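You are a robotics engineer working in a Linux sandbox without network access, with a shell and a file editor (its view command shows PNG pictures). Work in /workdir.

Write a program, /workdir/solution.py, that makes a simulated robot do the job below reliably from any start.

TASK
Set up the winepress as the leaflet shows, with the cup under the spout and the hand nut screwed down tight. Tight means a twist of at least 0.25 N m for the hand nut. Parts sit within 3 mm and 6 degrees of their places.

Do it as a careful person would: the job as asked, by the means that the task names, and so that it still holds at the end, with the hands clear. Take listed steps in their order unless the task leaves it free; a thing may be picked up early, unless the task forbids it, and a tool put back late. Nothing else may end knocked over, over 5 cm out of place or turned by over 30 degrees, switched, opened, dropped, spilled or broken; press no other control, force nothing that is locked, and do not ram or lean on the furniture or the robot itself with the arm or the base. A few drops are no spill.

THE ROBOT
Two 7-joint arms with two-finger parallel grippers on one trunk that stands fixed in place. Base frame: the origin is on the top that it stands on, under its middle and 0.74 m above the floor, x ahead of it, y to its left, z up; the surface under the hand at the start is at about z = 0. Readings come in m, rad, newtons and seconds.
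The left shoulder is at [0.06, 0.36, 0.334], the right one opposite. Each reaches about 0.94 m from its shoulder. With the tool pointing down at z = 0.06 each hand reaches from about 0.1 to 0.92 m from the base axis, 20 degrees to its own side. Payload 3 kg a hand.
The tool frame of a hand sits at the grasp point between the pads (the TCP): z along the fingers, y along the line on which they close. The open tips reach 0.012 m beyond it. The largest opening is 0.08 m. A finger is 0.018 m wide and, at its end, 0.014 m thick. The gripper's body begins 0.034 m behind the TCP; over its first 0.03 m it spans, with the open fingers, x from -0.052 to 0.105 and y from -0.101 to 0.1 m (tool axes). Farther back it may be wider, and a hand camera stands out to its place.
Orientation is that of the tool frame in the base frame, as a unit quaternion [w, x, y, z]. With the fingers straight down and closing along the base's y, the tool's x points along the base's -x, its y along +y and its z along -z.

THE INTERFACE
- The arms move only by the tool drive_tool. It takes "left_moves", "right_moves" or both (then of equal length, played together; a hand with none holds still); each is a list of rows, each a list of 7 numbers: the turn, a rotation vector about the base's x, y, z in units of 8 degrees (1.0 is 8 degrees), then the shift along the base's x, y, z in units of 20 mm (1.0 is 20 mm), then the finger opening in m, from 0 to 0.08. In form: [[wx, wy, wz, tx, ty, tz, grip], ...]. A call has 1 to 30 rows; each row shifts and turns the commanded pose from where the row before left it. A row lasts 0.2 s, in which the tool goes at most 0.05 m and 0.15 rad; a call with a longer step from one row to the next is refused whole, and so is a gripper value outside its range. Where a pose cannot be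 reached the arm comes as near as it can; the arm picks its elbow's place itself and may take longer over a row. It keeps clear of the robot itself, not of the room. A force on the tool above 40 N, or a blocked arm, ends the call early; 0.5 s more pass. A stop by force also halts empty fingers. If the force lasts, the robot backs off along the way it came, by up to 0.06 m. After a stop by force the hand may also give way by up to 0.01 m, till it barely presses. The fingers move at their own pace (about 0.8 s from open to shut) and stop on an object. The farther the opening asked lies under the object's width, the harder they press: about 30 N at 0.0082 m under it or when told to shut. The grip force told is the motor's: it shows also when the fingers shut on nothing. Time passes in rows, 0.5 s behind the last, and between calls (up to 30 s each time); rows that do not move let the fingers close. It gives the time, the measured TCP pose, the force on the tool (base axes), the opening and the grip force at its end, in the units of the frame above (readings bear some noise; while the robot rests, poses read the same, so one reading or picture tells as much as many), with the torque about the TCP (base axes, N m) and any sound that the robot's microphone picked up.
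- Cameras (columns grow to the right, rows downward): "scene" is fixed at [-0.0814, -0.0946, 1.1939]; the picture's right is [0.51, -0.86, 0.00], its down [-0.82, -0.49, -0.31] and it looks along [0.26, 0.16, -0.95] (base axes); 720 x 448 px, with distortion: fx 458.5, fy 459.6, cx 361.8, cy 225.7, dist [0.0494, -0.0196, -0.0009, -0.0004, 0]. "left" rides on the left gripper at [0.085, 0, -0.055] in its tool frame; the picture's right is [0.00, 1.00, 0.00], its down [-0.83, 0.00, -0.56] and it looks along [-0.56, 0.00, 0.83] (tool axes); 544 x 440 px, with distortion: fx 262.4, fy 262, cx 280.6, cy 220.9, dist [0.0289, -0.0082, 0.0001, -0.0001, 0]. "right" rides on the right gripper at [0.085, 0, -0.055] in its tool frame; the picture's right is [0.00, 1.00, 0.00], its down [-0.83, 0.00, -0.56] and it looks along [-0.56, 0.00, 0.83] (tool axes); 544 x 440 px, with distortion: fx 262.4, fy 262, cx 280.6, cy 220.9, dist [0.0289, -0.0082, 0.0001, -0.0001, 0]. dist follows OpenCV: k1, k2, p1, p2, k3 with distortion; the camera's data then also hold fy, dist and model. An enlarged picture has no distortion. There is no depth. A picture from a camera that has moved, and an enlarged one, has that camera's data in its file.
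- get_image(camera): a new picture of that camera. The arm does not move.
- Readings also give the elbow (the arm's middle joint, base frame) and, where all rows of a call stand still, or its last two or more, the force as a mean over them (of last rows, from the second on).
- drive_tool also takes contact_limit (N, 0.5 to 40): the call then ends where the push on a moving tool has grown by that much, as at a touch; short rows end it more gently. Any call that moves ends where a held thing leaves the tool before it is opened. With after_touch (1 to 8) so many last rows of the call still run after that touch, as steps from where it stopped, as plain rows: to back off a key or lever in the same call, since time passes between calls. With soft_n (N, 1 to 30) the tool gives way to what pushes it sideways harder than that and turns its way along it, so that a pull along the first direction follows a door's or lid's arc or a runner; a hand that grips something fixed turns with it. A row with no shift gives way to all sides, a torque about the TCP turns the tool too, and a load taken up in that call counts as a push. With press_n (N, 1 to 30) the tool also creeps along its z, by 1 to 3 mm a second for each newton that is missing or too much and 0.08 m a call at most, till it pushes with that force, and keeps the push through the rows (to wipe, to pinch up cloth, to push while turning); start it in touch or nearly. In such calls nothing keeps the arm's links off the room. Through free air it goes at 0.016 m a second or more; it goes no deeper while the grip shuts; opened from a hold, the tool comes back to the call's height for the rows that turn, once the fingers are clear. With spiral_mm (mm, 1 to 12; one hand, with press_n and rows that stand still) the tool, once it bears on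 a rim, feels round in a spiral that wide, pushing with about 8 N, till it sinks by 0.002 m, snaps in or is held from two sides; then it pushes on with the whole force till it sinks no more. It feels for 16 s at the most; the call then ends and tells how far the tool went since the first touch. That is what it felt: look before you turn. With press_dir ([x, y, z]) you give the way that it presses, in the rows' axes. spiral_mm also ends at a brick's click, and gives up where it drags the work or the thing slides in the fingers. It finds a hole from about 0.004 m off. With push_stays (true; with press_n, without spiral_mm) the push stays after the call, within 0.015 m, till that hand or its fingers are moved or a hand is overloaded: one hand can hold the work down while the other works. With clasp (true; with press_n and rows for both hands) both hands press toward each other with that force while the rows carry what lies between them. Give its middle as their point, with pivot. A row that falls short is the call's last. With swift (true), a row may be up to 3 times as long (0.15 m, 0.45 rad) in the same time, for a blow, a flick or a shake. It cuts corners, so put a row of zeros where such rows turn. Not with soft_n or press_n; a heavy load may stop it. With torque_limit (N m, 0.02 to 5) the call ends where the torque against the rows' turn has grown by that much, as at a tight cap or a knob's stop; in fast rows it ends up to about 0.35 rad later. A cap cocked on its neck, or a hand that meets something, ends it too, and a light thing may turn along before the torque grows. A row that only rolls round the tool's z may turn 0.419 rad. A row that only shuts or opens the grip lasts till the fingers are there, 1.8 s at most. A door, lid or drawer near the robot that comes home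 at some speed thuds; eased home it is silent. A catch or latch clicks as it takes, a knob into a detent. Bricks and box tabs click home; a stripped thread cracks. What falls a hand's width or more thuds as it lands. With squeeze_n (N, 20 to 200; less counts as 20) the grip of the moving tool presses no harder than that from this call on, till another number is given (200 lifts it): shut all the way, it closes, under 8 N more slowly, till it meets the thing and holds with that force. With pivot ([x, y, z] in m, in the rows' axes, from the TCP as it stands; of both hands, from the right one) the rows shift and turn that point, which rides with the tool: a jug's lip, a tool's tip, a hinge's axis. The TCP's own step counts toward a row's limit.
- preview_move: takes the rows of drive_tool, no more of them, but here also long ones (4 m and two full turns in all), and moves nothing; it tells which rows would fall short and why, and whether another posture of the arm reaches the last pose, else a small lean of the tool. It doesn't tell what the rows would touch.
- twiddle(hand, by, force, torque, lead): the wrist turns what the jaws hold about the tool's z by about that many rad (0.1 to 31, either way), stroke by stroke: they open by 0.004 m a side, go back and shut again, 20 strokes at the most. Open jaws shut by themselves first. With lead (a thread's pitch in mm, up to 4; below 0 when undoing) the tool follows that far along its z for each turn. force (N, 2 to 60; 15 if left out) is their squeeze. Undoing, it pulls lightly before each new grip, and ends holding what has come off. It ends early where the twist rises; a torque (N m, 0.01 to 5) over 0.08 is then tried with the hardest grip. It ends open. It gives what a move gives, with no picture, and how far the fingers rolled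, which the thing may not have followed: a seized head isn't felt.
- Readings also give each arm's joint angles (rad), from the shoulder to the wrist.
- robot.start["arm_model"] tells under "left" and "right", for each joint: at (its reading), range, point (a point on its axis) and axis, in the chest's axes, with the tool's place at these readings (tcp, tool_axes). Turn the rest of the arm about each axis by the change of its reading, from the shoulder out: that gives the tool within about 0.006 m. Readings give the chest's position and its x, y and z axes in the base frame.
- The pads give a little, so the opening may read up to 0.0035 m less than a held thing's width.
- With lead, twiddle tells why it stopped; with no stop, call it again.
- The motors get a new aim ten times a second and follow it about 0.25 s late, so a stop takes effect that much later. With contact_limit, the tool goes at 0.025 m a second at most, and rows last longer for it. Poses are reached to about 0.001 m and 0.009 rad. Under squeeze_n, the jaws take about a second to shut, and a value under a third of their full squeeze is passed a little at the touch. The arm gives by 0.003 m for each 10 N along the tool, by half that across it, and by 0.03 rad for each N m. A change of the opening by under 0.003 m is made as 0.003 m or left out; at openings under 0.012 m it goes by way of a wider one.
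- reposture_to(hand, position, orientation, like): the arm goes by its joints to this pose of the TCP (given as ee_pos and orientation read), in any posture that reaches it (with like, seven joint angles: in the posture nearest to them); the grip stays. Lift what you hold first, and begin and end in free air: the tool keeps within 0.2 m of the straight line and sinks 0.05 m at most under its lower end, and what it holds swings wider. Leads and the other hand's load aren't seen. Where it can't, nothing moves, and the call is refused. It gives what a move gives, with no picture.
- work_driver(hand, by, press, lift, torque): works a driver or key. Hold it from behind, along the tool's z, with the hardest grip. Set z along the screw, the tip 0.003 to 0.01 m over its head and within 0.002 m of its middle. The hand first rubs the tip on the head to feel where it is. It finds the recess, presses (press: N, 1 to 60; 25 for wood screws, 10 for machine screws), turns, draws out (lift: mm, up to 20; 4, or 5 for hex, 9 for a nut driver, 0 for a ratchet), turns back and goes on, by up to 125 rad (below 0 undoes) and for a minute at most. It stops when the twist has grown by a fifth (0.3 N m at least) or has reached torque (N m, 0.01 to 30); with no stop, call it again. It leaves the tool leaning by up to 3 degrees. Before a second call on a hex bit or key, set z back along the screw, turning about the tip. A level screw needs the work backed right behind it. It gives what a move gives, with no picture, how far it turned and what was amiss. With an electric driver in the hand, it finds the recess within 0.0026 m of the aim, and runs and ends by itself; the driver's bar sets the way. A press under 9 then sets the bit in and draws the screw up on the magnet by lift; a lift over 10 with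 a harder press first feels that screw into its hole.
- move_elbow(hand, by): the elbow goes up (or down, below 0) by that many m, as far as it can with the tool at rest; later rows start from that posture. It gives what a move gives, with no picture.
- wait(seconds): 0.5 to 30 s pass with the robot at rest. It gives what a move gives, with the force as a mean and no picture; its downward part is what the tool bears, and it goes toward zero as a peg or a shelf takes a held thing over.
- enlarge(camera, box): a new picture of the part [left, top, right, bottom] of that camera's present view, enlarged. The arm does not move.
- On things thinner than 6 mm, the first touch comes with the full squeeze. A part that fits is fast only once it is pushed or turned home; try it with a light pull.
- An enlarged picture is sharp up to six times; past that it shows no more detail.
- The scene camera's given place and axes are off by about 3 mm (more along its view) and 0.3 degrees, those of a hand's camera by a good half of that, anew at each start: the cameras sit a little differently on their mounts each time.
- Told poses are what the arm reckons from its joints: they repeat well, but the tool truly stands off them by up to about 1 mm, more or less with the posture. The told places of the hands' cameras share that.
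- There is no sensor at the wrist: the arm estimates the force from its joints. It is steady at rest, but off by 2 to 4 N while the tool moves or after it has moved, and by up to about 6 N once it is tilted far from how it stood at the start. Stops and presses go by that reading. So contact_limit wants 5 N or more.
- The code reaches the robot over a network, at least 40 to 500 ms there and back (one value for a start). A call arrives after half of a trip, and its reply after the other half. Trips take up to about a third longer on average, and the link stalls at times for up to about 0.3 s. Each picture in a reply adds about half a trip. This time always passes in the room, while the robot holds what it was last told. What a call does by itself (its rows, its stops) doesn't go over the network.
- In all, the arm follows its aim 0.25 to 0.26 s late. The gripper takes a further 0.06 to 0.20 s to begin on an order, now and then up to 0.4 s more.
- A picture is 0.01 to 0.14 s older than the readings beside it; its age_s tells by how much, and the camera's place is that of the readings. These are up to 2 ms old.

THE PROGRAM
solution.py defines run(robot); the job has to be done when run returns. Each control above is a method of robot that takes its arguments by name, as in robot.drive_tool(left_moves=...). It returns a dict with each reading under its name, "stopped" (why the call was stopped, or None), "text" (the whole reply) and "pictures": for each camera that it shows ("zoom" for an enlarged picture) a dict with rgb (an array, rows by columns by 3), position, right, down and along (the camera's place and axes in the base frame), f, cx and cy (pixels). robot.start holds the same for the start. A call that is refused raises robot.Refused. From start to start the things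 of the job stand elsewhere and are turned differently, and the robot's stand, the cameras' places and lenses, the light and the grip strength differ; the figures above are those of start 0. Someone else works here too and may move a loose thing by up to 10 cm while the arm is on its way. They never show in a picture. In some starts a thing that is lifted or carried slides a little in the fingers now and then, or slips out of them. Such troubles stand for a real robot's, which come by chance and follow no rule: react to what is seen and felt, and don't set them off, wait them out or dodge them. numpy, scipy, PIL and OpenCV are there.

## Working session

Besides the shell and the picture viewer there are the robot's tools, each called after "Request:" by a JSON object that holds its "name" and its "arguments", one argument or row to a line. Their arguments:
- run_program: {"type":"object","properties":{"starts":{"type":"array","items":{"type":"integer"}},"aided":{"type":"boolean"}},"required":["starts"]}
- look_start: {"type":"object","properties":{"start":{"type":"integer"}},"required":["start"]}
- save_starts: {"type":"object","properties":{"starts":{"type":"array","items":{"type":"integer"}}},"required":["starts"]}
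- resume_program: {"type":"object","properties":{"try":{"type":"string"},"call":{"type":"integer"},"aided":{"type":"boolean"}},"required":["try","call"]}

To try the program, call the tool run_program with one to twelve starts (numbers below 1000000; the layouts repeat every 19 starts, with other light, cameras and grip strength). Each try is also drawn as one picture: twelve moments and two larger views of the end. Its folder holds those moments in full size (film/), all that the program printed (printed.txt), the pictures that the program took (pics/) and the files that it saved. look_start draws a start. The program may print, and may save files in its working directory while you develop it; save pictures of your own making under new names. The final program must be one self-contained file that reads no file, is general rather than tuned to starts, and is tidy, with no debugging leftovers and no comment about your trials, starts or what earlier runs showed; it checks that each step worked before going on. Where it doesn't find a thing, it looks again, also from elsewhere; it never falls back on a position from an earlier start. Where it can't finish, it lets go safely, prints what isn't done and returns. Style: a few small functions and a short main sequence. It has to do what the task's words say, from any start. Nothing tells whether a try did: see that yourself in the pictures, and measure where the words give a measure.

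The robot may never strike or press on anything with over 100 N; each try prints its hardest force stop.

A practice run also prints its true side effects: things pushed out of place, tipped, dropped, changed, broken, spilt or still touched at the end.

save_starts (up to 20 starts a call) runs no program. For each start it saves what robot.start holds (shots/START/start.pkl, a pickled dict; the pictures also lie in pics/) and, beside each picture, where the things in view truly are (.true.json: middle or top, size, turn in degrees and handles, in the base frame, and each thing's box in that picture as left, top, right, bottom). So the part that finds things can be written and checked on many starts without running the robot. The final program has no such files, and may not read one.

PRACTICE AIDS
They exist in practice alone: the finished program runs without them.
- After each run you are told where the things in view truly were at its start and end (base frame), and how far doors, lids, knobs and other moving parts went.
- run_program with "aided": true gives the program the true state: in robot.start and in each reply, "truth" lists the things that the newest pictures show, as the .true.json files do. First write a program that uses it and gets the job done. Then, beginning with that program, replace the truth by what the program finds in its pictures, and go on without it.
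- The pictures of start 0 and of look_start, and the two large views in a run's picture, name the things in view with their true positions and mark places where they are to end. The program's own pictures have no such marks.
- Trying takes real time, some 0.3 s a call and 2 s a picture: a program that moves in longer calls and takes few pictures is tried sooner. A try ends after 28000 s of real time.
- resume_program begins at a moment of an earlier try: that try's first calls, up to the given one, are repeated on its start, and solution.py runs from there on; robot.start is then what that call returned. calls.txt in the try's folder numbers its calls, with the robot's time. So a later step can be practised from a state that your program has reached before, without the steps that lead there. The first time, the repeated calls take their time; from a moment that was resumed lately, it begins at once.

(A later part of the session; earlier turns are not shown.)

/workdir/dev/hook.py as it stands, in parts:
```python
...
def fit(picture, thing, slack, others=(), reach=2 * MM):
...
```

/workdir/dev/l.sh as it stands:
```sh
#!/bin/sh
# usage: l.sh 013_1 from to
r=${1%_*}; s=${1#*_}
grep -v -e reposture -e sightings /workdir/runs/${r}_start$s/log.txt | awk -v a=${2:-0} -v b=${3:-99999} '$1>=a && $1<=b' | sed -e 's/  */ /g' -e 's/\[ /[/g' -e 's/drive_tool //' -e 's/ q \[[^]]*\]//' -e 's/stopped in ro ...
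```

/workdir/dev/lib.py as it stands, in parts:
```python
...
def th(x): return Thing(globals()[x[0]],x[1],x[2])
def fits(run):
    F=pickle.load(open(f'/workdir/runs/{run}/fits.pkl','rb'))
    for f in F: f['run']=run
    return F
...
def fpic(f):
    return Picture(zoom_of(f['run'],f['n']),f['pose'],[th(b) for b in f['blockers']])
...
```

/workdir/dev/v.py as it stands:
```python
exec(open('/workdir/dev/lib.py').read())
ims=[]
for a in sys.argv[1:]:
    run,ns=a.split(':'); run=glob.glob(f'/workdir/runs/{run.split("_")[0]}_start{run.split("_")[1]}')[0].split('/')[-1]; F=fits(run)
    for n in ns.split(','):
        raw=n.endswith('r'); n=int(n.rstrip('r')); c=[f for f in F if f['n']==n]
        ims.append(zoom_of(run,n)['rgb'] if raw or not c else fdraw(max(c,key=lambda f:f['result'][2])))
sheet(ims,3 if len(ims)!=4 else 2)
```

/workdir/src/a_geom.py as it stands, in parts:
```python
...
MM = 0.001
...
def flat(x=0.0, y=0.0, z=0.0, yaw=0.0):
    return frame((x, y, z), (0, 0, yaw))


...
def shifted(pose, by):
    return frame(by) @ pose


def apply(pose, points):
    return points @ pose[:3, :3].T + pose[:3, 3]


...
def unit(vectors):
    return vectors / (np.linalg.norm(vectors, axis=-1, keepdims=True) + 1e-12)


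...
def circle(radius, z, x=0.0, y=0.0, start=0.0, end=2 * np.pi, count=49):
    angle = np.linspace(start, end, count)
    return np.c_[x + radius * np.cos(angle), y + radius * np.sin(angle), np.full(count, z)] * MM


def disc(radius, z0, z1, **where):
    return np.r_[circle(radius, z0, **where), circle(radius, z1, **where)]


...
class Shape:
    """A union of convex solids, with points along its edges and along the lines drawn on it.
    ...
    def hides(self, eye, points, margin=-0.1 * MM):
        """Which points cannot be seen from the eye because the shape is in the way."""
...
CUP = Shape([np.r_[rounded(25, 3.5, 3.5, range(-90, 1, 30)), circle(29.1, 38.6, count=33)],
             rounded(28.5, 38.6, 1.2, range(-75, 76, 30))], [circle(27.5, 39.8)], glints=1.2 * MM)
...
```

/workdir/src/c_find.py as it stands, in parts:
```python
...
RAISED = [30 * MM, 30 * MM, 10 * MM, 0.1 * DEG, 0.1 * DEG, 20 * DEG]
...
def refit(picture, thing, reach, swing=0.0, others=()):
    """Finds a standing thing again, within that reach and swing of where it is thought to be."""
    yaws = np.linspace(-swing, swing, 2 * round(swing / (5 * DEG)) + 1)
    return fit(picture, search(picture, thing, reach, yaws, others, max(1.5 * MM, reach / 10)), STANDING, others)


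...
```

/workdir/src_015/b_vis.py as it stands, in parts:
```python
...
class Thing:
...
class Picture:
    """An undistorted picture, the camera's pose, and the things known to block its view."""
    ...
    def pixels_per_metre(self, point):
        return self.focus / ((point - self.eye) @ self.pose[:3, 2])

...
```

```bash
cd /workdir && export OMP_NUM_THREADS=1 OPENBLAS_NUM_THREADS=1; nohup python dev/mock.py "range(19)" [1,2] > my/m0.txt 2>&1 &
cd /workdir; cat dev/opt.py; for s in 6 9 10; do echo == $s; dev/l.sh 016_$s 0 140 150 | grep -e CUP -e "load \[" -e "!" -e "PRESS" | grep -v -e "fit load" -e scan | tail -22; done
```

```text
exec(open('dev/lib.py').read())
def records(name, runs, whos=None, least=0.7):
    out={}
    for run in runs:
        for f in fits(run):
            if f['result'][0]==name and f['result'][2]>least and (not whos or f['who'] in whos):
                k=(run,f['n'])
                if k not in out or f['result'][2]>out[k]['result'][2]: out[k]=f
    R=list(out.values())
    for f in R:
        f['p']=fpic(f); f['o']=[th(o) for o in f['others']]; f['T']=f['result'][1]
        cache={}; orig=f['p'].slopes
        f['p'].slopes=(lambda t,g=0,c=cache,o=orig: c.get((t.shape.glints,g)) or c.setdefault((t.shape.glints,g),o(t,g)))
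    return R
def quality(f,shape,reach=1*MM,keep=False,slack=None):
    p=f['p']; t=fit(p,Thing(shape,f['T']),slack or f['slack'],f['o'],reach)
    if keep: f['T']=t.pose
    l,n=p.edges_of(t,f['o']); sc=p.pixels_per_metre(t.middle)
    if len(l)<20: return 0,t
    m,c=nearest_edges(p.slopes(t),p.project(apply(t.pose,l)),n,max(1.5,0.7*MM*sc))
    return np.mean((c>0.2)*np.exp(-0.5*(m/sc/(0.35*MM))**2)),t
def descend(build,x,R,steps=(0.6,0.3,0.15),fixed=()):
    x=np.array(x,float); ev=lambda x,keep=False:(lambda s:np.mean([quality(f,s,keep=keep)[0] for f in R]))(build(*x))
    for st in steps:
        for rep in range(2):
            ev(x,True); b=ev(x); moved=False
            for i in range(len(x)):
                if i in fixed: continue
                for sg in (1,-1):
                    ok=False
                    while True:
                        y=x.copy(); y[i]+=sg*st
                        try: v=ev(y)
                        except Exception: break
                        if v>b+3e-4: x,b,ok,moved=y,v,True,True
                        else: break
                    if ok: break
            print(st,x.round(2),round(b,4),flush=True)
            if not moved: break
    return x
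== 6
83 load [10.7 -0.1 27.2 -179.6 -25.1 180. ] truth-est [-1.5 -2.4 0.2] yaw -158.0 tilt 1
84 fit press PRESS 0.82 [395.5 52.5 -1.2 0. 0.1 -90.2] moved [0.7 2.1 -1.1] 
86 load [10.7 -0.1 27.2 -179.7 -25. 180. ] truth-est [-1.3 -2.5 -0.4] yaw -158.0 tilt 1
87 fit press PRESS 0.59 [393.4 51.6 -0.4 -0. 0.1 -90.2] moved [-1.3 1.3 -0.4] 
89 load [10.7 -0.1 27.2 -179.7 -25. 180. ] truth-est [-1.7 -3.2 -0.3] yaw -158.0 tilt 0
90 fit press PRESS 0.67 [393.6 51.4 -0.6 -0.1 -0.1 -90.2] moved [-1. 1.4 -0.4] 
94 fit press PRESS 0.67 [396.7 51. -0.8 0. 0. -90.1] moved [2. 0.8 -0.7] 
95 fit check_seat CUP 0.83 [392.9 -95.4 11.3 0.3 0.1 89.7] moved [-0.2 0. 0.1] truth-est [-1. -2.6 0.8] yaw -158.0 tilt 0
95 ! place the cup is 3.4 mm and 0 degrees off its seat
100 fit pick CUP 0.92 [392.8 -96.9 11.4 -0.2 -0.2 -101.4] moved [-0.1 0.3 0.1] truth-est [-0.9 -1.1 0.7] yaw -158.0 tilt 0
107 load [-18.6 -0.2 24. -179.8 45.1 -180. ] truth-est [-1.1 -1.1 0.4] yaw -158.0 tilt 0
110 load [-18.6 -0.1 24. -179.6 45. -179.9] truth-est [-1.3 -1.6 0.7] yaw -166.0 tilt 0
112 load [-18.4 -0. 24.1 -179.4 44.9 -179.9] truth-est [-0.7 -1.5 -0.2] yaw -167.0 tilt 0
114 load [-18.4 0. 24.1 -179.4 44.6 -179.9] truth-est [-0.5 -1.1 0.3] yaw -166.0 tilt 1
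115 fit press PRESS 0.83 [396.1 51.3 -1.4 0. 0. -90.2] moved [1.3 1.1 -1.3] 
117 load [-18.3 0. 24.2 -179.4 44.5 -179.9] truth-est [-0.9 -1.2 0.3] yaw -166.0 tilt 0
118 fit press PRESS 0.89 [396.1 50.8 -1.4 0. -0. -90.2] moved [1.3 0.7 -1.3] 
120 load [-18.3 0. 24.2 -179.4 44.5 -179.9] truth-est [-1.2 -1.5 0.6] yaw -167.0 tilt 0
121 fit press PRESS 0.85 [395.9 50.8 -1.4 0.1 -0. -90.2] moved [1. 0.7 -1.3] 
126 fit press PRESS 0.77 [396.4 51.3 -1.2 -0. 0. -90.2] moved [1.7 1.2 -1.2] 
127 fit check_seat CUP 0.86 [395.4 -95.8 11.7 0.1 0. -110.3] moved [-0.4 0. 0.9] truth-est [-1.4 -1.2 0.4] yaw -166.0 tilt 0
138 load [-2.3 33.5 33.9 179.8 -30.2 -0.1] truth-est [-0.5 -1.2 1.5] yaw -69.0 tilt 0
== 9
75 fit pick CUP 0.69 [161.5 -105. -1.7 -0.1 1.4 -145.1] moved [0.4 0.3 0.2] truth-est [0.9 3.3 1.8] yaw -67.0 tilt 0
80 load [13.3 -2.1 24. 180. -24.2 -180. ] truth-est [-0.5 -1.9 -1.2] yaw -67.0 tilt 0
83 load [10.7 0.5 25.2 -179.8 -24.2 -180. ] truth-est [-0.1 -1.7 -0.4] yaw -172.0 tilt 1
85 load [11.8 0.2 24.7 -179.7 -24.2 -180. ] truth-est [-1. 0.1 -1.2] yaw -172.0 tilt 0
87 load [10.7 0.5 25.2 -179.8 -24.2 -180. ] truth-est [-0.1 -1. -0.5] yaw -172.0 tilt 0
88 fit press PRESS 0.68 [395.6 51.1 -0.9 -0. 0. -90. ] moved [-0.3 1.5 -0.9] 
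90 load [10.7 0.5 25.2 -179.8 -24.2 -179.9] truth-est [-0.9 -1.3 -1.4] yaw -172.0 tilt 0
91 fit press PRESS 0.69 [395.8 51.3 -0.7 0. 0. -90. ] moved [-0.2 1.7 -0.7] 
96 fit press PRESS 0.75 [396.2 50.3 -1. 0. 0. -90. ] moved [0.1 0.7 -1.1] 
97 fit check_seat CUP 0.72 [395. -93.6 10.3 -0. 1. 110.1] moved [-0.5 -0.4 -0.6] truth-est [0.2 -2.7 1.8] yaw -172.0 tilt 0
97 ! place the cup is 3.2 mm and 1 degrees off its seat
102 fit pick CUP 0.42 [397. -98.7 10.4 0. -1. -73.8] moved [0.3 0.3 0. ] truth-est [-1.9 2.4 1.8] yaw -172.0 tilt 0
102 fit pick CUP 0.44 [396.9 -98.8 8.1 0. -1. -74.2] moved [-0.1 -0.1 -2.2] truth-est [-1.8 2.5 4. ] yaw -172.0 tilt 0
102 fit pick CUP 0.55 [388.7 -97.4 11.1 -12.6 6.5 -71.6] moved [-3.4 0.3 0.1] truth-est [1.5 2.1 1.6] yaw -172.0 tilt 0
109 load [-15.2 0.4 24.4 -180. 45.2 -180. ] truth-est [-1. -0.1 0.1] yaw -175.0 tilt 11
112 load [-14.9 0.3 24.2 -179.7 45.5 -179.9] truth-est [-0.7 -0.3 -0.3] yaw -174.0 tilt 6
114 ! place the left hand stopped 19 mm short
117 ! load the cup does not show in the hand
121 ! load the cup does not show in the hand
131 fit pick CUP 0.94 [349.5 -384. 0.5 0. -0. 4.5] moved [0.5 -0.2 0.5] truth-est [0.5 -0. -0.4] yaw -63.0 tilt 0
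136 load [-18.5 -0.2 23.7 -179.9 45. -179.9] truth-est [-0.1 0.1 -0.2] yaw -64.0 tilt 1
140 load [-18.6 -0.2 23.7 -179.7 45.2 -179.8] truth-est [0.2 -0.2 -0.9] yaw -138.0 tilt 0
== 10
78 fit pick CUP 0.38 [294. -272.8 52.2 178. -8.8 173.7] moved [-0.1 -0.2 -0.1] truth-est [-1.1 0.8 -12.5] yaw 106.0 tilt 0
78 fit pick CUP 0.94 [291.7 -272.6 46.4 178. -8.8 173.1] moved [-2.4 0.2 -5.7] truth-est [1.3 0.6 -6.8] yaw 106.0 tilt 0
83 load [8.3 -0.3 -5.1 0.4 -43.8 -0.1] truth-est [-0.1 0.5 0.1] yaw 106.0 tilt 0
87 load [7.9 -0.1 -5.3 1.1 -43.1 -0.2] truth-est [-0.1 1.1 -0.4] yaw 72.0 tilt 45
95 fit pick CUP 0.13 [538.8 -354.4 48.6 178.1 44.9 149.6] moved [0.5 -2. -0. ] truth-est [20.7 -1. -14.6] yaw 80.0 tilt 0
95 fit pick CUP 0.31 [550.3 -357. 41.9 178.1 44.9 150.9] moved [11.7 -2.3 -6.8] truth-est [9.1 1.2 -7.8] yaw 80.0 tilt 0
95 fit pick CUP 0.42 [552.1 -355.6 46.6 164.4 41.3 151.2] moved [2.8 6.3 4.4] truth-est [6.2 -5. -12.2] yaw 80.0 tilt 0
95 ! pick the cup is no longer where it was
95 ! shift_part the cup is no longer where it was
95 ! fetch the cup is no longer where it was
105 fit pick CUP 0.69 [569.6 -363. 0.2 0. -0. -167.8] moved [-0.1 -0. 0.2] truth-est [2.4 1. -0. ] yaw 80.0 tilt 0
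105 fit pick CUP 0.73 [569.8 -363. 0.4 0. -0. -168.1] moved [0.2 0.1 0.2] truth-est [2.2 1. -0.3] yaw 80.0 tilt 0
105 fit pick CUP 0.73 [569.8 -363. 0.3 0.2 -0.2 -168. ] moved [0.2 0.1 0.2] truth-est [2.2 1. -0.2] yaw 80.0 tilt 0
110 load [11. 0.1 26.6 180. -25.2 -180. ] truth-est [0.5 0.8 -0.8] yaw 80.0 tilt 0
114 load [10.4 0.9 30.3 179.9 -26.9 -180. ] truth-est [0.9 -3.5 2.7] yaw -23.0 tilt 0
116 load [10.3 0.9 29.7 -179.8 -25.9 180. ] truth-est [0.5 -2.7 2.4] yaw -23.0 tilt 2
118 load [10.2 -0.4 30.4 -179.8 -26.9 -180. ] truth-est [-0.7 -3.8 2.2] yaw -23.0 tilt 1
119 fit press PRESS 0.81 [394.9 50.8 -0.8 0. 0.1 -90.1] moved [1. 1.2 -0.8] 
123 fit press PRESS 0.68 [395.8 48.9 -0.4 -0. 0. -90.1] moved [2. -0.7 -0.4] 
124 fit check_seat CUP 0.74 [394. -98.1 12.1 0.3 0.2 89.9] moved [0.1 -0.5 0.6] truth-est [-0.1 -0.9 -0. ] yaw -23.0 tilt 0
135 load [33.6 -0. 27.5 -179.8 -0.1 -90. ] truth-est [-1. 1.3 0.1] yaw -87.0 tilt 1
140 load [33.4 0. 27.7 179.9 -0.2 -90. ] truth-est [-0.5 1.7 1.1] yaw -120.0 tilt 0
```

```bash
cd /workdir && export OMP_NUM_THREADS=1 OPENBLAS_NUM_THREADS=1; python dev/v.py 016_6:95r,86r,100r 016_9:97r,102r 016_10:78r; python -c "
from PIL import Image; print(Image.open('/workdir/my/m.png').size)"
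```

```text
(1632, 884)
```

View /workdir/my/m.png

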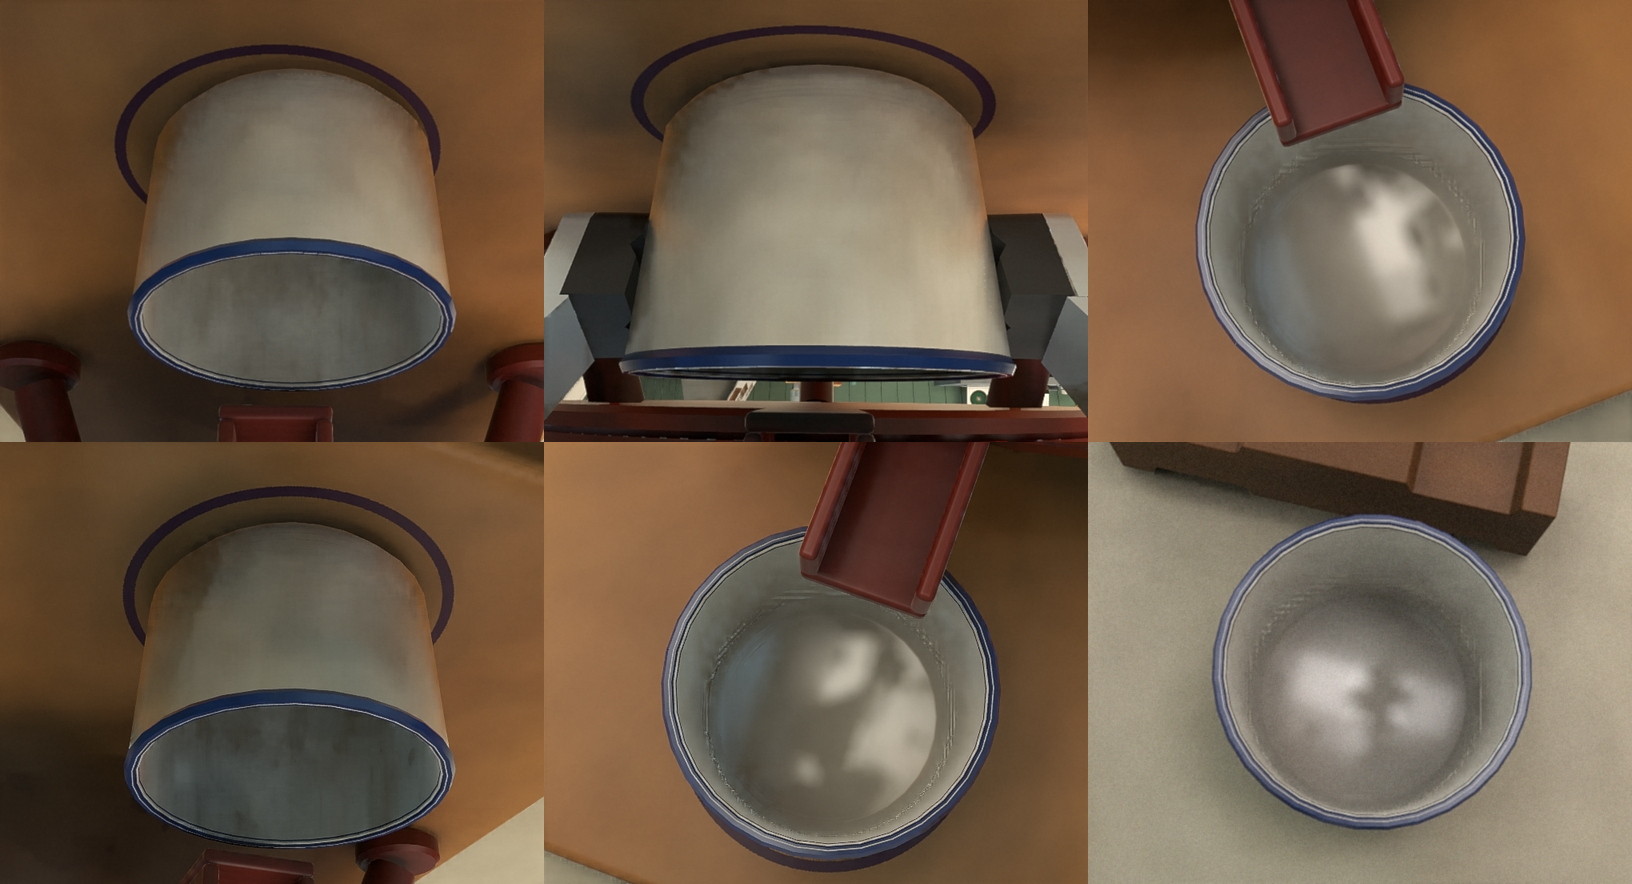

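```bash
cd /workdir && export OMP_NUM_THREADS=1 OPENBLAS_NUM_THREADS=1; cat > dev/t26.py <<'EOF'
exec(open('dev/lib.py').read())
runs=[r.split('/')[-1] for r in sorted(glob.glob('runs/01[56]_start*'))]
R={}
for run in runs:
    for f in fits(run):
        if f['result'][0]=='CUP' and f['who'] in('pick','check_seat','scan'):
            t=[x for x in f['truth'] if x['name']=='enamel cup']
            if t and t[0]['tilt']<1 and np.linalg.norm(apply(f['result'][1],CUP.middle)-t[0]['centre'])<0.03: f['tr']=t[0]; R.setdefault((run,f['n']),f)
R=list(R.values())
for f in R: f['p']=fpic(f); f['o']=[th(o) for o in f['others']]; f['T']=flat(*f['tr']['centre'][:2],f['tr']['foot_top_z'][0])
class Rim(Shape):
    def outline(self,eye):
        c=circle(self.r,self.z,count=121); p=(c[1:]+c[:-1])/2; a=unit(c[1:]-c[:-1]); s=~self.body.hides(eye,p)
        return p[s],a[s]
def rim(r,z):
    s=Rim(CUP.solids); s.r,s.z=r,z; s.body=Shape([disc(27,0,36)]); return s
_sl=Picture.slopes
GAIN=12
def slopes(self,thing,grain=0.0):
    if not isinstance(thing.shape,Rim): return _sl(self,thing,grain)
    scale=np.clip(self.pixels_per_metre(thing.middle),0,12/MM)
    blur=max(1.0,max(0.6*grain,0.8*MM)*scale); k=2*int(2.5*MM*scale)+3
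    l=np.sqrt(cv2.GaussianBlur(self.rgb,(0,0),max(0.5,0.3*MM*scale))+10); blue=cv2.morphologyEx(l[...,2]-l[...,0],cv2.MORPH_TOPHAT,np.ones((k,k),np.uint8))
    sm=cv2.GaussianBlur(blue,(0,0),blur); g=np.dstack([cv2.Sobel(sm,cv2.CV_32F,*w) for w in((1,0),(0,1))])
    H=[cv2.Sobel(g,cv2.CV_32F,*w)*(GAIN*blur**2/64) for w in((1,0),(0,1))]; ok=(H[0][...,:1]+H[1][...,1:])<0
    return [h*ok for h in H]
Picture.slopes=slopes
if __name__=='__main__':
  rng=np.random.default_rng(0); RM=rim(28.7,38.8)
  for f in R:
    out=[]
    for sh in (CUP,RM):
        rs=[refit(f['p'],Thing(sh,shifted(f['T'],rng.uniform(-1,1,3)*(8,8,0)*MM)),0.018,0,f['o']) for _ in range(3)]
        e=np.array([(r.pose-f['T'])[:2,3]*1000 for r in rs]); fr=fit(f['p'],rs[0],RAISED,f['o'])
        out.append(f"{np.mean([r.score for r in rs]):.2f} e{e.mean(0).round(1)} sd{np.ptp(e,axis=0).max():.1f} free {fr.score:.2f} dz{(fr.pose-f['T'])[2,3]*1000:.1f}")
    v=f['p'].eye-f['T'][:3,3]
    print(f['run'][:3],f['run'][9:],f['n'],f['who'][:4],'d%.0f el%.0f'%(np.linalg.norm(v)*1000,np.degrees(np.arcsin(unit(v)[2]))),' | '.join(out))
EOF
python dev/t26.py; cat my/m0.txt | cut -c1-300
```

```text
015 0 47 scan d612 el55 0.67 e[ 2.5 -0. ] sd0.0 free 0.93 dz-5.3 | 0.97 e[1.9 0.3] sd0.0 free 1.00 dz-1.1
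015 0 58 pick d170 el39 0.68 e[-2.   2.8] sd0.1 free 0.79 dz1.2 | 0.50 e[-3.4  4.7] sd0.1 free 1.00 dz1.4
015 0 86 chec d167 el40 0.71 e[-0.8  3. ] sd0.0 free 0.56 dz-1.2 | 0.40 e[-0.7  4.5] sd0.9 free 1.00 dz1.5
015 1 74 scan d530 el72 0.89 e[ 0.4 -0.2] sd0.1 free 0.94 dz-3.8 | 1.00 e[ 0.  -0.2] sd0.0 free 1.00 dz-3.0
015 1 80 pick d179 el80 1.00 e[-0.6 -1. ] sd0.0 free 1.00 dz0.4 | 1.00 e[-0.6 -1.1] sd0.0 free 1.00 dz0.8
015 1 102 chec d177 el79 0.82 e[-0.4 -2.2] sd1.5 free 0.97 dz0.5 | 0.94 e[-0.  -1.7] sd0.0 free 0.95 dz0.2
015 2 48 scan d649 el50 0.85 e[ 2.5 -3.8] sd0.0 free 0.88 dz-3.0 | 0.93 e[ 2.  -3.4] sd0.1 free 1.00 dz-2.3
015 2 67 scan d507 el82 0.70 e[ 0.6 -0.6] sd0.0 free 0.68 dz-0.6 | 1.00 e[ 0.4 -0.7] sd0.0 free 1.00 dz-3.0
015 2 72 pick d184 el80 1.00 e[0.8 0.3] sd0.0 free 1.00 dz-0.4 | 1.00 e[0.7 0.2] sd0.0 free 1.00 dz0.1
015 2 96 chec d183 el80 0.98 e[0.9 0.6] sd0.0 free 0.98 dz-0.1 | 0.93 e[1.  0.4] sd0.0 free 0.95 dz-0.4
015 3 53 scan d520 el75 0.85 e[0.4 0.5] sd0.0 free 0.86 dz-2.3 | 0.99 e[0.4 0.4] sd0.0 free 1.00 dz-3.9
015 3 59 pick d172 el39 0.75 e[-0.8  0.6] sd0.0 free 0.79 dz0.6 | 0.99 e[-1.6  1.3] sd0.1 free 1.00 dz0.7
015 3 75 scan d537 el69 0.78 e[-0.6  0. ] sd0.0 free 0.85 dz-4.2 | 1.00 e[-0.2 -0.1] sd0.0 free 1.00 dz-3.9
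015 3 81 pick d181 el79 0.99 e[ 0.9 -1.2] sd0.0 free 1.00 dz-0.9 | 1.00 e[ 1.1 -1.4] sd0.0 free 1.00 dz-0.7
015 3 106 chec d179 el80 0.57 e[ 1.  -2.4] sd1.6 free 0.39 dz0.5 | 0.97 e[ 1.9 -1.6] sd0.0 free 0.94 dz-0.9
015 4 53 scan d587 el58 0.93 e[ 2.1 -0.2] sd0.0 free 0.94 dz-3.8 | 1.00 e[ 2.  -0.3] sd0.0 free 1.00 dz-1.6
015 4 60 pick d181 el80 0.98 e[0.1 0.2] sd0.0 free 0.98 dz-0.3 | 1.00 e[0.1 0.2] sd0.0 free 1.00 dz-0.3
015 4 83 chec d177 el81 0.89 e[0.2 1.4] sd0.0 free 0.89 dz-0.2 | 0.98 e[0.2 1.3] sd0.0 free 0.97 dz-0.4
015 5 51 scan d707 el45 0.86 e[-0.8 -1.5] sd0.0 free 0.88 dz-2.7 | 1.00 e[-0.8 -0.9] sd0.1 free 1.00 dz-1.9
015 5 65 pick d168 el39 0.78 e[-1.9  0.9] sd0.0 free 0.79 dz0.4 | 0.97 e[-2.4  1.2] sd0.1 free 0.98 dz0.5
015 5 90 chec d166 el38 0.89 e[-1.7  0.8] sd0.0 free 0.90 dz0.6 | 0.93 e[-1.8  1.8] sd0.1 free 0.98 dz0.6
015 6 56 scan d576 el60 0.74 e[-1.1  0.2] sd0.0 free 0.93 dz-4.6 | 1.00 e[-1.4  0. ] sd0.0 free 1.00 dz-2.1
015 6 63 pick d184 el80 0.99 e[0.5 0.1] sd0.0 free 0.98 dz-0.7 | 1.00 e[0.7 0.2] sd0.0 free 1.00 dz-0.7
015 6 90 chec d180 el81 0.73 e[0.6 0.2] sd2.1 free 0.87 dz-0.3 | 0.70 e[0.5 0.8] sd0.0 free 0.85 dz-1.3
015 7 55 scan d543 el67 0.86 e[0.5 2.3] sd0.0 free 0.90 dz-4.1 | 1.00 e[0.5 2.3] sd0.0 free 1.00 dz-3.0
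015 7 68 scan d513 el76 0.92 e[-1.2 -0.6] sd0.0 free 0.93 dz-2.0 | 1.00 e[-1.1 -0.4] sd0.0 free 1.00 dz-3.4
015 7 76 pick d182 el80 1.00 e[-1.2  1.3] sd0.0 free 0.99 dz-0.5 | 0.99 e[-1.   1.4] sd0.0 free 1.00 dz-0.4
015 7 99 chec d178 el80 0.98 e[-0.4  2.2] sd0.0 free 0.96 dz-0.7 | 0.89 e[-0.3  2.1] sd0.0 free 0.91 dz-0.8
016 1 79 scan d530 el72 0.88 e[0.2 0. ] sd0.0 free 0.92 dz-3.9 | 1.00 e[-0.2  0.1] sd0.0 free 1.00 dz-3.0
016 1 80 scan d530 el72 0.86 e[0.1 0.1] sd0.0 free 0.93 dz-3.9 | 1.00 e[-0.3  0.1] sd0.0 free 1.00 dz-3.0
016 1 81 scan d530 el72 0.89 e[0.2 0.1] sd0.0 free 0.93 dz-3.9 | 1.00 e[-0.2  0.1] sd0.0 free 1.00 dz-3.0
016 1 86 pick d179 el80 1.00 e[-0.7 -1. ] sd0.0 free 1.00 dz0.5 | 1.00 e[-0.8 -1.1] sd0.0 free 1.00 dz0.8
016 1 106 chec d178 el79 0.63 e[-0.4 -2.8] sd2.2 free 0.49 dz1.0 | 0.94 e[ 0.2 -1.4] sd0.0 free 0.94 dz0.2
016 10 51 scan d735 el43 0.75 e[-2.6 -2.4] sd2.4 free 0.80 dz-2.5 | 0.98 e[-2.7 -2.8] sd0.0 free 1.00 dz-2.2
016 10 70 scan d505 el80 0.78 e[-0.4 -0.1] sd0.0 free 0.86 dz-5.7 | 1.00 e[-0.4 -0.3] sd0.0 free 1.00 dz-3.2
016 10 71 scan d505 el80 0.68 e[-1.5  0.2] sd0.1 free 0.83 dz-9.5 | 1.00 e[-0.4 -0.2] sd0.0 free 1.00 dz-3.3
016 10 72 scan d505 el80 0.75 e[-0.7  0. ] sd1.1 free 0.87 dz-5.9 | 1.00 e[-0.4 -0.2] sd0.0 free 1.00 dz-3.3
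016 10 73 scan d505 el80 0.75 e[-0.7 -0. ] sd1.2 free 0.86 dz-5.6 | 1.00 e[-0.4 -0.2] sd0.0 free 1.00 dz-3.2
016 10 74 scan d505 el80 0.77 e[-0.4 -0.1] sd0.0 free 0.83 dz-5.8 | 1.00 e[-0.4 -0.2] sd0.0 free 1.00 dz-3.2
016 10 75 scan d505 el80 0.76 e[-0.7  0. ] sd1.1 free 0.86 dz-5.5 | 1.00 e[-0.4 -0.2] sd0.0 free 1.00 dz-3.2
016 10 78 pick d186 el81 0.98 e[-0.4 -0.7] sd0.0 free 1.00 dz0.5 | 0.96 e[-0.5 -0.9] sd0.0 free 1.00 dz0.7
016 10 95 pick d202 el54 0.92 e[ 1.  -1.8] sd0.0 free 0.91 dz-0.3 | 1.00 e[ 0.7 -1.7] sd0.0 free 1.00 dz-0.2
016 10 100 scan d500 el86 0.72 e[-1.2 -1. ] sd2.2 free 0.80 dz-0.7 | 1.00 e[-0.5 -1.1] sd0.0 free 1.00 dz-1.2
016 10 101 scan d500 el86 0.72 e[-1.2 -0.8] sd2.1 free 0.81 dz-0.5 | 1.00 e[-0.5 -1.1] sd0.0 free 1.00 dz-1.4
016 10 102 scan d500 el86 0.81 e[-0.5 -1. ] sd0.0 free 0.81 dz-0.7 | 1.00 e[-0.5 -1.1] sd0.0 free 1.00 dz-1.1
016 10 105 pick d167 el39 0.70 e[-2.4 -1. ] sd0.0 free 0.73 dz0.4 | 0.97 e[-3.1 -1. ] sd0.1 free 0.96 dz0.8
016 10 124 chec d165 el37 0.74 e[-0.   1.3] sd0.0 free 0.83 dz0.7 | 0.77 e[-0.   2.1] sd0.1 free 0.99 dz0.9
016 11 61 scan d502 el87 0.91 e[0.5 0.2] sd0.0 free 0.91 dz-0.3 | 1.00 e[0.5 0.1] sd0.0 free 1.00 dz-2.2
016 11 62 scan d502 el87 0.90 e[0.5 0.1] sd0.0 free 0.90 dz-0.3 | 1.00 e[ 0.5 -0. ] sd0.0 free 1.00 dz-2.2
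016 11 63 scan d502 el87 0.91 e[0.5 0.2] sd0.0 free 0.91 dz-0.2 | 1.00 e[0.5 0.1] sd0.0 free 1.00 dz-2.2
016 11 69 pick d183 el80 0.98 e[0.1 0.7] sd0.0 free 1.00 dz0.3 | 1.00 e[0.  0.5] sd0.0 free 1.00 dz0.3
016 11 91 chec d182 el80 0.77 e[0.1 0.1] sd1.4 free 0.96 dz0.1 | 0.94 e[0.7 0.5] sd0.0 free 0.94 dz-0.3
016 12 57 scan d675 el47 0.68 e[ 2.4 -1.5] sd0.1 free 0.86 dz-5.5 | 0.73 e[ 2.8 -0.8] sd0.0 free 0.97 dz-0.5
016 12 58 scan d675 el47 0.68 e[ 2.7 -1. ] sd1.7 free 0.87 dz-5.5 | 0.69 e[ 2.8 -0.8] sd0.3 free 0.98 dz-0.5
016 12 59 scan d675 el47 0.69 e[ 2.4 -1.5] sd0.1 free 0.86 dz-5.5 | 0.74 e[ 2.8 -0.8] sd0.1 free 0.98 dz-0.5
016 12 63 pick d174 el78 0.97 e[ 1.5 -0.6] sd0.0 free 0.95 dz-0.8 | 1.00 e[ 1.7 -0.7] sd0.0 free 1.00 dz-0.9
016 12 85 chec d177 el80 0.77 e[ 0.9 -1.2] sd1.3 free 0.49 dz0.7 | 0.93 e[ 1.3 -1. ] sd0.0 free 0.91 dz-0.9
016 13 50 scan d635 el52 0.84 e[-0.2 -2.6] sd0.0 free 0.84 dz-3.6 | 0.67 e[-1.9 -3.8] sd4.6 free 1.00 dz-4.1
016 13 51 scan d635 el52 0.83 e[-0.2 -2.6] sd0.0 free 0.82 dz-3.7 | 1.00 e[-0.4 -2.5] sd0.0 free 1.00 dz-4.2
016 13 62 scan d568 el62 0.84 e[ 1. -0.] sd0.1 free 0.92 dz-4.5 | 1.00 e[ 0.9 -0. ] sd0.0 free 1.00 dz-2.9
016 13 63 scan d568 el62 0.81 e[ 0.9 -0.1] sd0.1 free 0.90 dz-4.5 | 1.00 e[ 0.9 -0. ] sd0.0 free 1.00 dz-2.8
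016 13 64 scan d568 el62 0.81 e[ 0.9 -0.1] sd0.0 free 0.92 dz-4.4 | 1.00 e[ 1. -0.] sd0.0 free 1.00 dz-2.8
016 13 70 pick d169 el37 0.78 e[-3.6 -0.6] sd0.0 free 0.87 dz0.6 | 0.96 e[-4.4 -0.2] sd0.1 free 1.00 dz0.8
016 13 105 chec d167 el42 0.91 e[-1.9  0.9] sd0.0 free 0.88 dz0.5 | 0.99 e[-2.2  1.2] sd0.0 free 1.00 dz0.6
016 2 52 scan d650 el50 0.84 e[ 2.5 -3.9] sd0.0 free 0.85 dz-2.8 | 0.95 e[ 2.  -3.6] sd0.1 free 1.00 dz-2.4
016 2 53 scan d650 el50 0.85 e[ 2.5 -3.9] sd0.0 free 0.86 dz-2.9 | 0.96 e[ 2.1 -3.6] sd0.0 free 1.00 dz-2.0
016 2 54 scan d650 el50 0.85 e[ 2.6 -3.9] sd0.0 free 0.86 dz-2.9 | 0.95 e[ 2.1 -3.6] sd0.0 free 1.00 dz-2.1
016 2 67 pick d180 el79 1.00 e[-0.5 -1.1] sd0.0 free 1.00 dz-0.2 | 1.00 e[-0.5 -1.2] sd0.0 free 1.00 dz0.2
016 2 87 chec d179 el80 0.63 e[-1.2 -2.9] sd1.8 free 0.98 dz0.1 | 0.94 e[-0.3 -1.9] sd0.0 free 0.94 dz-0.3
016 3 60 scan d520 el75 0.82 e[0.4 0.4] sd0.0 free 0.84 dz-2.4 | 1.00 e[0.4 0.3] sd0.0 free 1.00 dz-3.9
016 3 61 scan d520 el75 0.84 e[0.3 0.4] sd0.0 free 0.87 dz-2.4 | 1.00 e[0.4 0.3] sd0.0 free 1.00 dz-4.1
016 3 62 scan d520 el75 0.83 e[0.4 0.4] sd0.0 free 0.85 dz-2.3 | 1.00 e[0.4 0.3] sd0.0 free 1.00 dz-3.9
016 3 69 pick d169 el40 0.71 e[ 4.2 -3.4] sd0.0 free 0.74 dz0.7 | 0.76 e[ 5.  -4.1] sd0.5 free 0.97 dz1.0
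016 3 93 chec d164 el39 0.70 e[0.3 2.2] sd0.0 free 0.86 dz0.9 | 0.77 e[-0.2  3.1] sd0.2 free 0.91 dz1.1
016 6 63 scan d577 el60 0.75 e[-1.2  0.3] sd0.0 free 0.94 dz-4.5 | 1.00 e[-1.6  0.1] sd0.0 free 1.00 dz-4.2
016 6 64 scan d577 el60 0.74 e[-1.2  0.3] sd0.0 free 0.94 dz-4.4 | 1.00 e[-1.6  0.1] sd0.0 free 1.00 dz-1.2
016 6 65 scan d577 el60 0.73 e[-1.2  0.3] sd0.0 free 0.94 dz-4.5 | 1.00 e[-1.6  0.1] sd0.0 free 1.00 dz-4.5
016 6 71 pick d173 el37 0.73 e[-0.5 -1. ] sd0.0 free 0.74 dz0.1 | 0.94 e[-0.8 -1.3] sd0.1 free 0.96 dz0.3
016 6 95 chec d168 el38 0.85 e[1.  1.9] sd0.0 free 0.85 dz-0.7 | 0.98 e[1.1 1.9] sd0.1 free 0.97 dz-0.0
016 6 100 pick d183 el81 0.89 e[0.9 1.2] sd0.0 free 0.92 dz-0.6 | 0.98 e[1.  0.8] sd0.0 free 0.96 dz-1.3
016 6 127 chec d183 el81 0.54 e[1.1 0.2] sd1.5 free 0.42 dz-1.3 | 0.69 e[1.3 1. ] sd0.1 free 0.88 dz-1.3
016 8 60 scan d579 el59 0.94 e[ 3.1 -0.1] sd0.0 free 0.96 dz-3.1 | 1.00 e[ 2.9 -0.2] sd0.0 free 1.00 dz-1.2
016 8 61 scan d579 el59 0.94 e[ 3.2 -0. ] sd0.1 free 0.95 dz-3.0 | 1.00 e[ 3.  -0.1] sd0.0 free 1.00 dz-1.3
016 8 62 scan d579 el59 0.95 e[ 3.1 -0.1] sd0.1 free 0.96 dz-3.0 | 1.00 e[ 2.9 -0.1] sd0.0 free 1.00 dz-1.3
016 8 69 pick d186 el80 0.45 e[-2.  -0.6] sd2.0 free 1.00 dz-3.9 | 0.35 e[-2.2 -0.7] sd0.1 free 1.00 dz-3.4
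016 9 59 scan d657 el49 0.68 e[ 2.4 -0.1] sd0.1 free 0.91 dz-6.0 | 0.93 e[ 2.4 -0.3] sd0.0 free 1.00 dz-1.1
016 9 60 scan d657 el49 0.65 e[ 2.3 -0.1] sd0.2 free 0.89 dz-6.0 | 0.98 e[ 2.3 -0.3] sd0.0 free 1.00 dz-1.4
016 9 61 scan d657 el49 0.67 e[ 2.4 -0.1] sd0.1 free 0.90 dz-6.0 | 0.97 e[ 2.3 -0.3] sd0.0 free 1.00 dz-2.2
016 9 75 pick d162 el37 0.79 e[ 0.2 -2.5] sd0.0 free 0.80 dz0.4 | 1.00 e[-0.5 -3.1] sd0.1 free 0.99 dz0.4
016 9 97 chec d165 el39 0.88 e[0.5 1.4] sd0.0 free 0.87 dz0.4 | 0.94 e[0.3 1.8] sd0.3 free 0.97 dz0.2
016 9 102 pick d179 el82 0.78 e[ 1.7 -1. ] sd1.3 free 0.97 dz-0.3 | 0.95 e[ 1.9 -0.7] sd0.0 free 0.89 dz-1.1
016 9 131 pick d181 el81 0.94 e[-0.5  0. ] sd0.0 free 0.99 dz0.7 | 1.00 e[-0.6 -0.1] sd0.0 free 1.00 dz0.3
016 9 151 chec d179 el79 0.64 e[-0.2 -1. ] sd1.4 free 0.48 dz-0.5 | 0.92 e[ 0.1 -0.1] sd0.0 free 0.90 dz-0.1
0 1 ok  downs 0 calls 163 t18 
1 1 ok  downs 2 calls 195 t20 
2 1 ok  downs 0 calls 164 t18 
3 1 ok  downs 3 calls 210 t26 
```

```bash
cd /workdir && for s in 1 2 3 6 8 9 10 11 12 13; do grep -h " press \[" runs/016_start$s/log.txt | grep -v wall | sed -e 's/  */ /g' | cut -c1-200; done; grep -h sightings runs/016_start8/log.txt | sed -e 's/  */ /g' | cut -c1-150; grep -h sightings runs/016_start3/log.txt | sed -e 's/  */ /g' | cut -c1-150;  python dev/v.py 016_8:69r,74r,10r 016_3:69r,74r,10r
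```

```text
 55 96.4 press [395. 48.9 0.1 -0. 0. -90.1] [-0.2 0. 2.6 -0.2 0. 0. ] [-0.3 -1.3 -1.5 -0. 0. 0.1]
 35 57.5 press [395.1 49.3 0.1 0. 0. -90.1] [-1.1 -1.7 2. 0.1 -0.2 -0.1] [ 0. 1.1 -1.4 -0.1 0.1 0.1]
 34 52.7 press [395.6 -50.5 -0. -0. -0. -90. ] [ 0.1 0.9 0. -0. -0. -0.1] [ 1.2 1.3 -0.9 -0. 0.2 0.1]
 37 65.4 press [394.6 50.1 -0.1 0. -0. -90. ] [-0.2 -1.5 -2.4 -0.1 0. -0. ] [-0.8 0.5 -0.1 -0.1 -0.1 0.1]
 34 52.9 press [395.2 49.2 -0.1 -0. -0. -89.9] [ 0.5 -0.1 -4.8 -0.2 -0.1 -0.1] [ 0.9 -1.2 4.3 -0.1 0. 0.1]
 43 72.1 press [396. 49.5 0. -0. -0. -90.1] [-2.6 -2.4 1.6 0.1 -0. -0. ] [ 0.5 1.1 0.6 0. -0.1 0.1]
 37 63.3 press [393.8 49.5 0. -0. 0. -90.1] [-1.7 -1.9 -0.3 -0.1 -0. 0. ] [-1.8 -1.2 2.8 -0.1 0. 0. ]
 36 63.0 press [395.2 -50.3 -0.1 -0. -0. -89.8] [-0.6 1.1 -0.8 -0.2 0.1 -0. ] [ 0.1 0.3 -0.8 0.1 0.1 0.1]
 36 58.5 press [395.8 149.8 0. -0. 0. -90.1] [-0.1 -0.8 2.9 -0.2 0. -0. ] [-1. 0.6 -1.8 -0. 0.1 0.1]
 36 59.1 press [344.6 49.2 -0.1 0. -0. -90.1] [ 2.1 -1.5 -0.8 -0. 0.1 -0. ] [ 1.3 -0.5 0.2 0. 0.2 0. ]
 7 13.1 fit sightings_of_press PRESS 0.65 [395.5 48.1 -0.1 -0. -0. -89.9] moved [ 0.2 -0.1 -0. ] 
 7 13.1 fit sightings_of_press PRESS 0.83 [395.7 48.5 -4.5 -0.1 0.3 -89.9] moved [ 0.4 -0.2 -4.6] 
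 10 16.7 fit sightings_of_press PRESS 0.66 [394.8 50.1 -0.1 -0. -0. -89.9] moved [ 1. 0.5 -0. ] 
 10 16.7 fit sightings_of_press PRESS 0.81 [395.8 50.3 -4.6 0.3 0.1 -89.9] moved [ 0.2 -0. -4.5] 
 14 21.9 fit sightings_of_press PRESS 0.63 [393.2 47.2 -0.1 -0. -0. -89.9] moved [-0.6 -0.9 -0. ] 
 14 21.9 fit sightings_of_press PRESS 0.83 [393.3 47.4 -5.6 -0. -0. -89.9] moved [ 0.1 0.3 -5.5] 
 18 27.0 fit sightings_of_press PRESS 0.71 [394.2 49.3 -0.1 -0. -0. -89.9] moved [ 0.5 1.2 -0. ] 
 18 27.0 fit sightings_of_press PRESS 0.85 [394.3 48.8 -5.2 -0. -0.5 -89.9] moved [ 0. 0.4 -4.8] 
 24 38.7 fit sightings_of_press PRESS 0.64 [395.4 52.1 -0. -0. 0. -89.8] moved [0.2 0.9 0. ] 
 24 38.7 fit sightings_of_press PRESS 0.83 [395.7 52.4 4. 0.2 0.3 -89.8] moved [-0.1 -0.4 3.8] 
 27 44.1 fit sightings_of_press PRESS 0.65 [395.3 51.8 0. -0. -0. -89.8] moved [0.1 0.6 0.1] 
 27 44.1 fit sightings_of_press PRESS 0.80 [395.8 51.5 4.1 0.1 -0.1 -89.7] moved [ 0.3 -0.1 4.2] 
 31 49.7 fit sightings_of_press PRESS 0.66 [396.1 47.3 -0. -0. -0. -89.9] moved [-0.7 0.8 0.1] 
 31 49.7 fit sightings_of_press PRESS 0.78 [396.6 47.3 3.6 0.2 -0.1 -89.8] moved [0.2 0.1 3.6] 
 34 52.9 fit sightings_of_press PRESS 0.64 [394.7 48.6 -0.1 -0. -0. -89.8] moved [-0.4 0.5 0. ] 
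 34 52.9 fit sightings_of_press PRESS 0.81 [394.5 48.1 4.2 -0.1 -0.2 -89.8] moved [-0. -0.1 4.4] 
 8 15.4 fit sightings_of_press PRESS 0.80 [396.9 -51.7 -0.1 0. -0. -90.1] moved [ 0.1 -0. -0. ] 
 8 15.4 fit sightings_of_press PRESS 0.79 [397.2 -52.4 -0.7 0.2 -0.3 -90.1] moved [-0.1 0. -0.5] 
 11 20.7 fit sightings_of_press PRESS 0.77 [396.9 -50.9 -0.1 -0. -0. -90. ] moved [ 0.1 0.8 -0. ] 
 11 20.7 fit sightings_of_press PRESS 0.78 [396.7 -51.3 -0.4 -0.1 -0.2 -90. ] moved [ 0. -0. -0.2] 
 15 26.2 fit sightings_of_press PRESS 0.76 [395.6 -51.7 -0.1 0. -0. -90. ] moved [-1.2 -0. -0. ] 
 15 26.2 fit sightings_of_press PRESS 0.75 [395.7 -51.9 -0.1 0.1 -0.1 -90. ] moved [ 0. -0. -0.] 
 19 32.8 fit sightings_of_press PRESS 0.79 [396.8 -51.6 -0.1 -0. -0. -90. ] moved [ 0.2 0.1 -0. ] 
 19 32.8 fit sightings_of_press PRESS 0.79 [396.7 -51.7 -0.5 -0.1 -0.1 -90. ] moved [ 0. -0. -0.4] 
 24 41.0 fit sightings_of_press PRESS 0.85 [395.5 -53. -0.1 0. -0. -90. ] moved [ 0.3 0.1 -0. ] 
 24 41.0 fit sightings_of_press PRESS 0.85 [395.7 -53.9 -1.5 -0. -0.5 -90. ] moved [ 0.3 0.1 -1.1] 
 27 44.2 fit sightings_of_press PRESS 0.83 [392.3 -50.9 -0.1 -0. -0. -89.8] moved [ 0.2 0.8 -0. ] 
 27 44.2 fit sightings_of_press PRESS 0.83 [392.2 -51.8 -0.6 -0. -0.4 -89.8] moved [-0. -0.1 -0.3] 
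 31 49.2 fit sightings_of_press PRESS 0.80 [398.1 -49.8 -0.1 0. 0. -89.9] moved [-0.1 0.3 -0. ] 
 31 49.2 fit sightings_of_press PRESS 0.81 [398.4 -49.7 -0.1 0.1 0. -89.9] moved [ 0. -0. -0.1] 
 34 52.7 fit sightings_of_press PRESS 0.83 [396.8 -47.1 -0.1 -0. 0. -89.9] moved [ 0.2 -0. -0.1] 
 34 52.7 fit sightings_of_press PRESS 0.83 [396.5 -46.9 -0.7 -0.1 0.1 -89.8] moved [ 0. 0. -0.7] Traceback (most recent call last):
  File "/workdir/dev/v.py", line 7, in <module>
    ims.append(zoom_of(run,n)['rgb'] if raw or not c else fdraw(max(c,key=lambda f:f['result'][2])))
               ~~~~~~~^^^^^^^
  File "<string>", line 80, in zoom_of
ValueError: 10 is not in list
```

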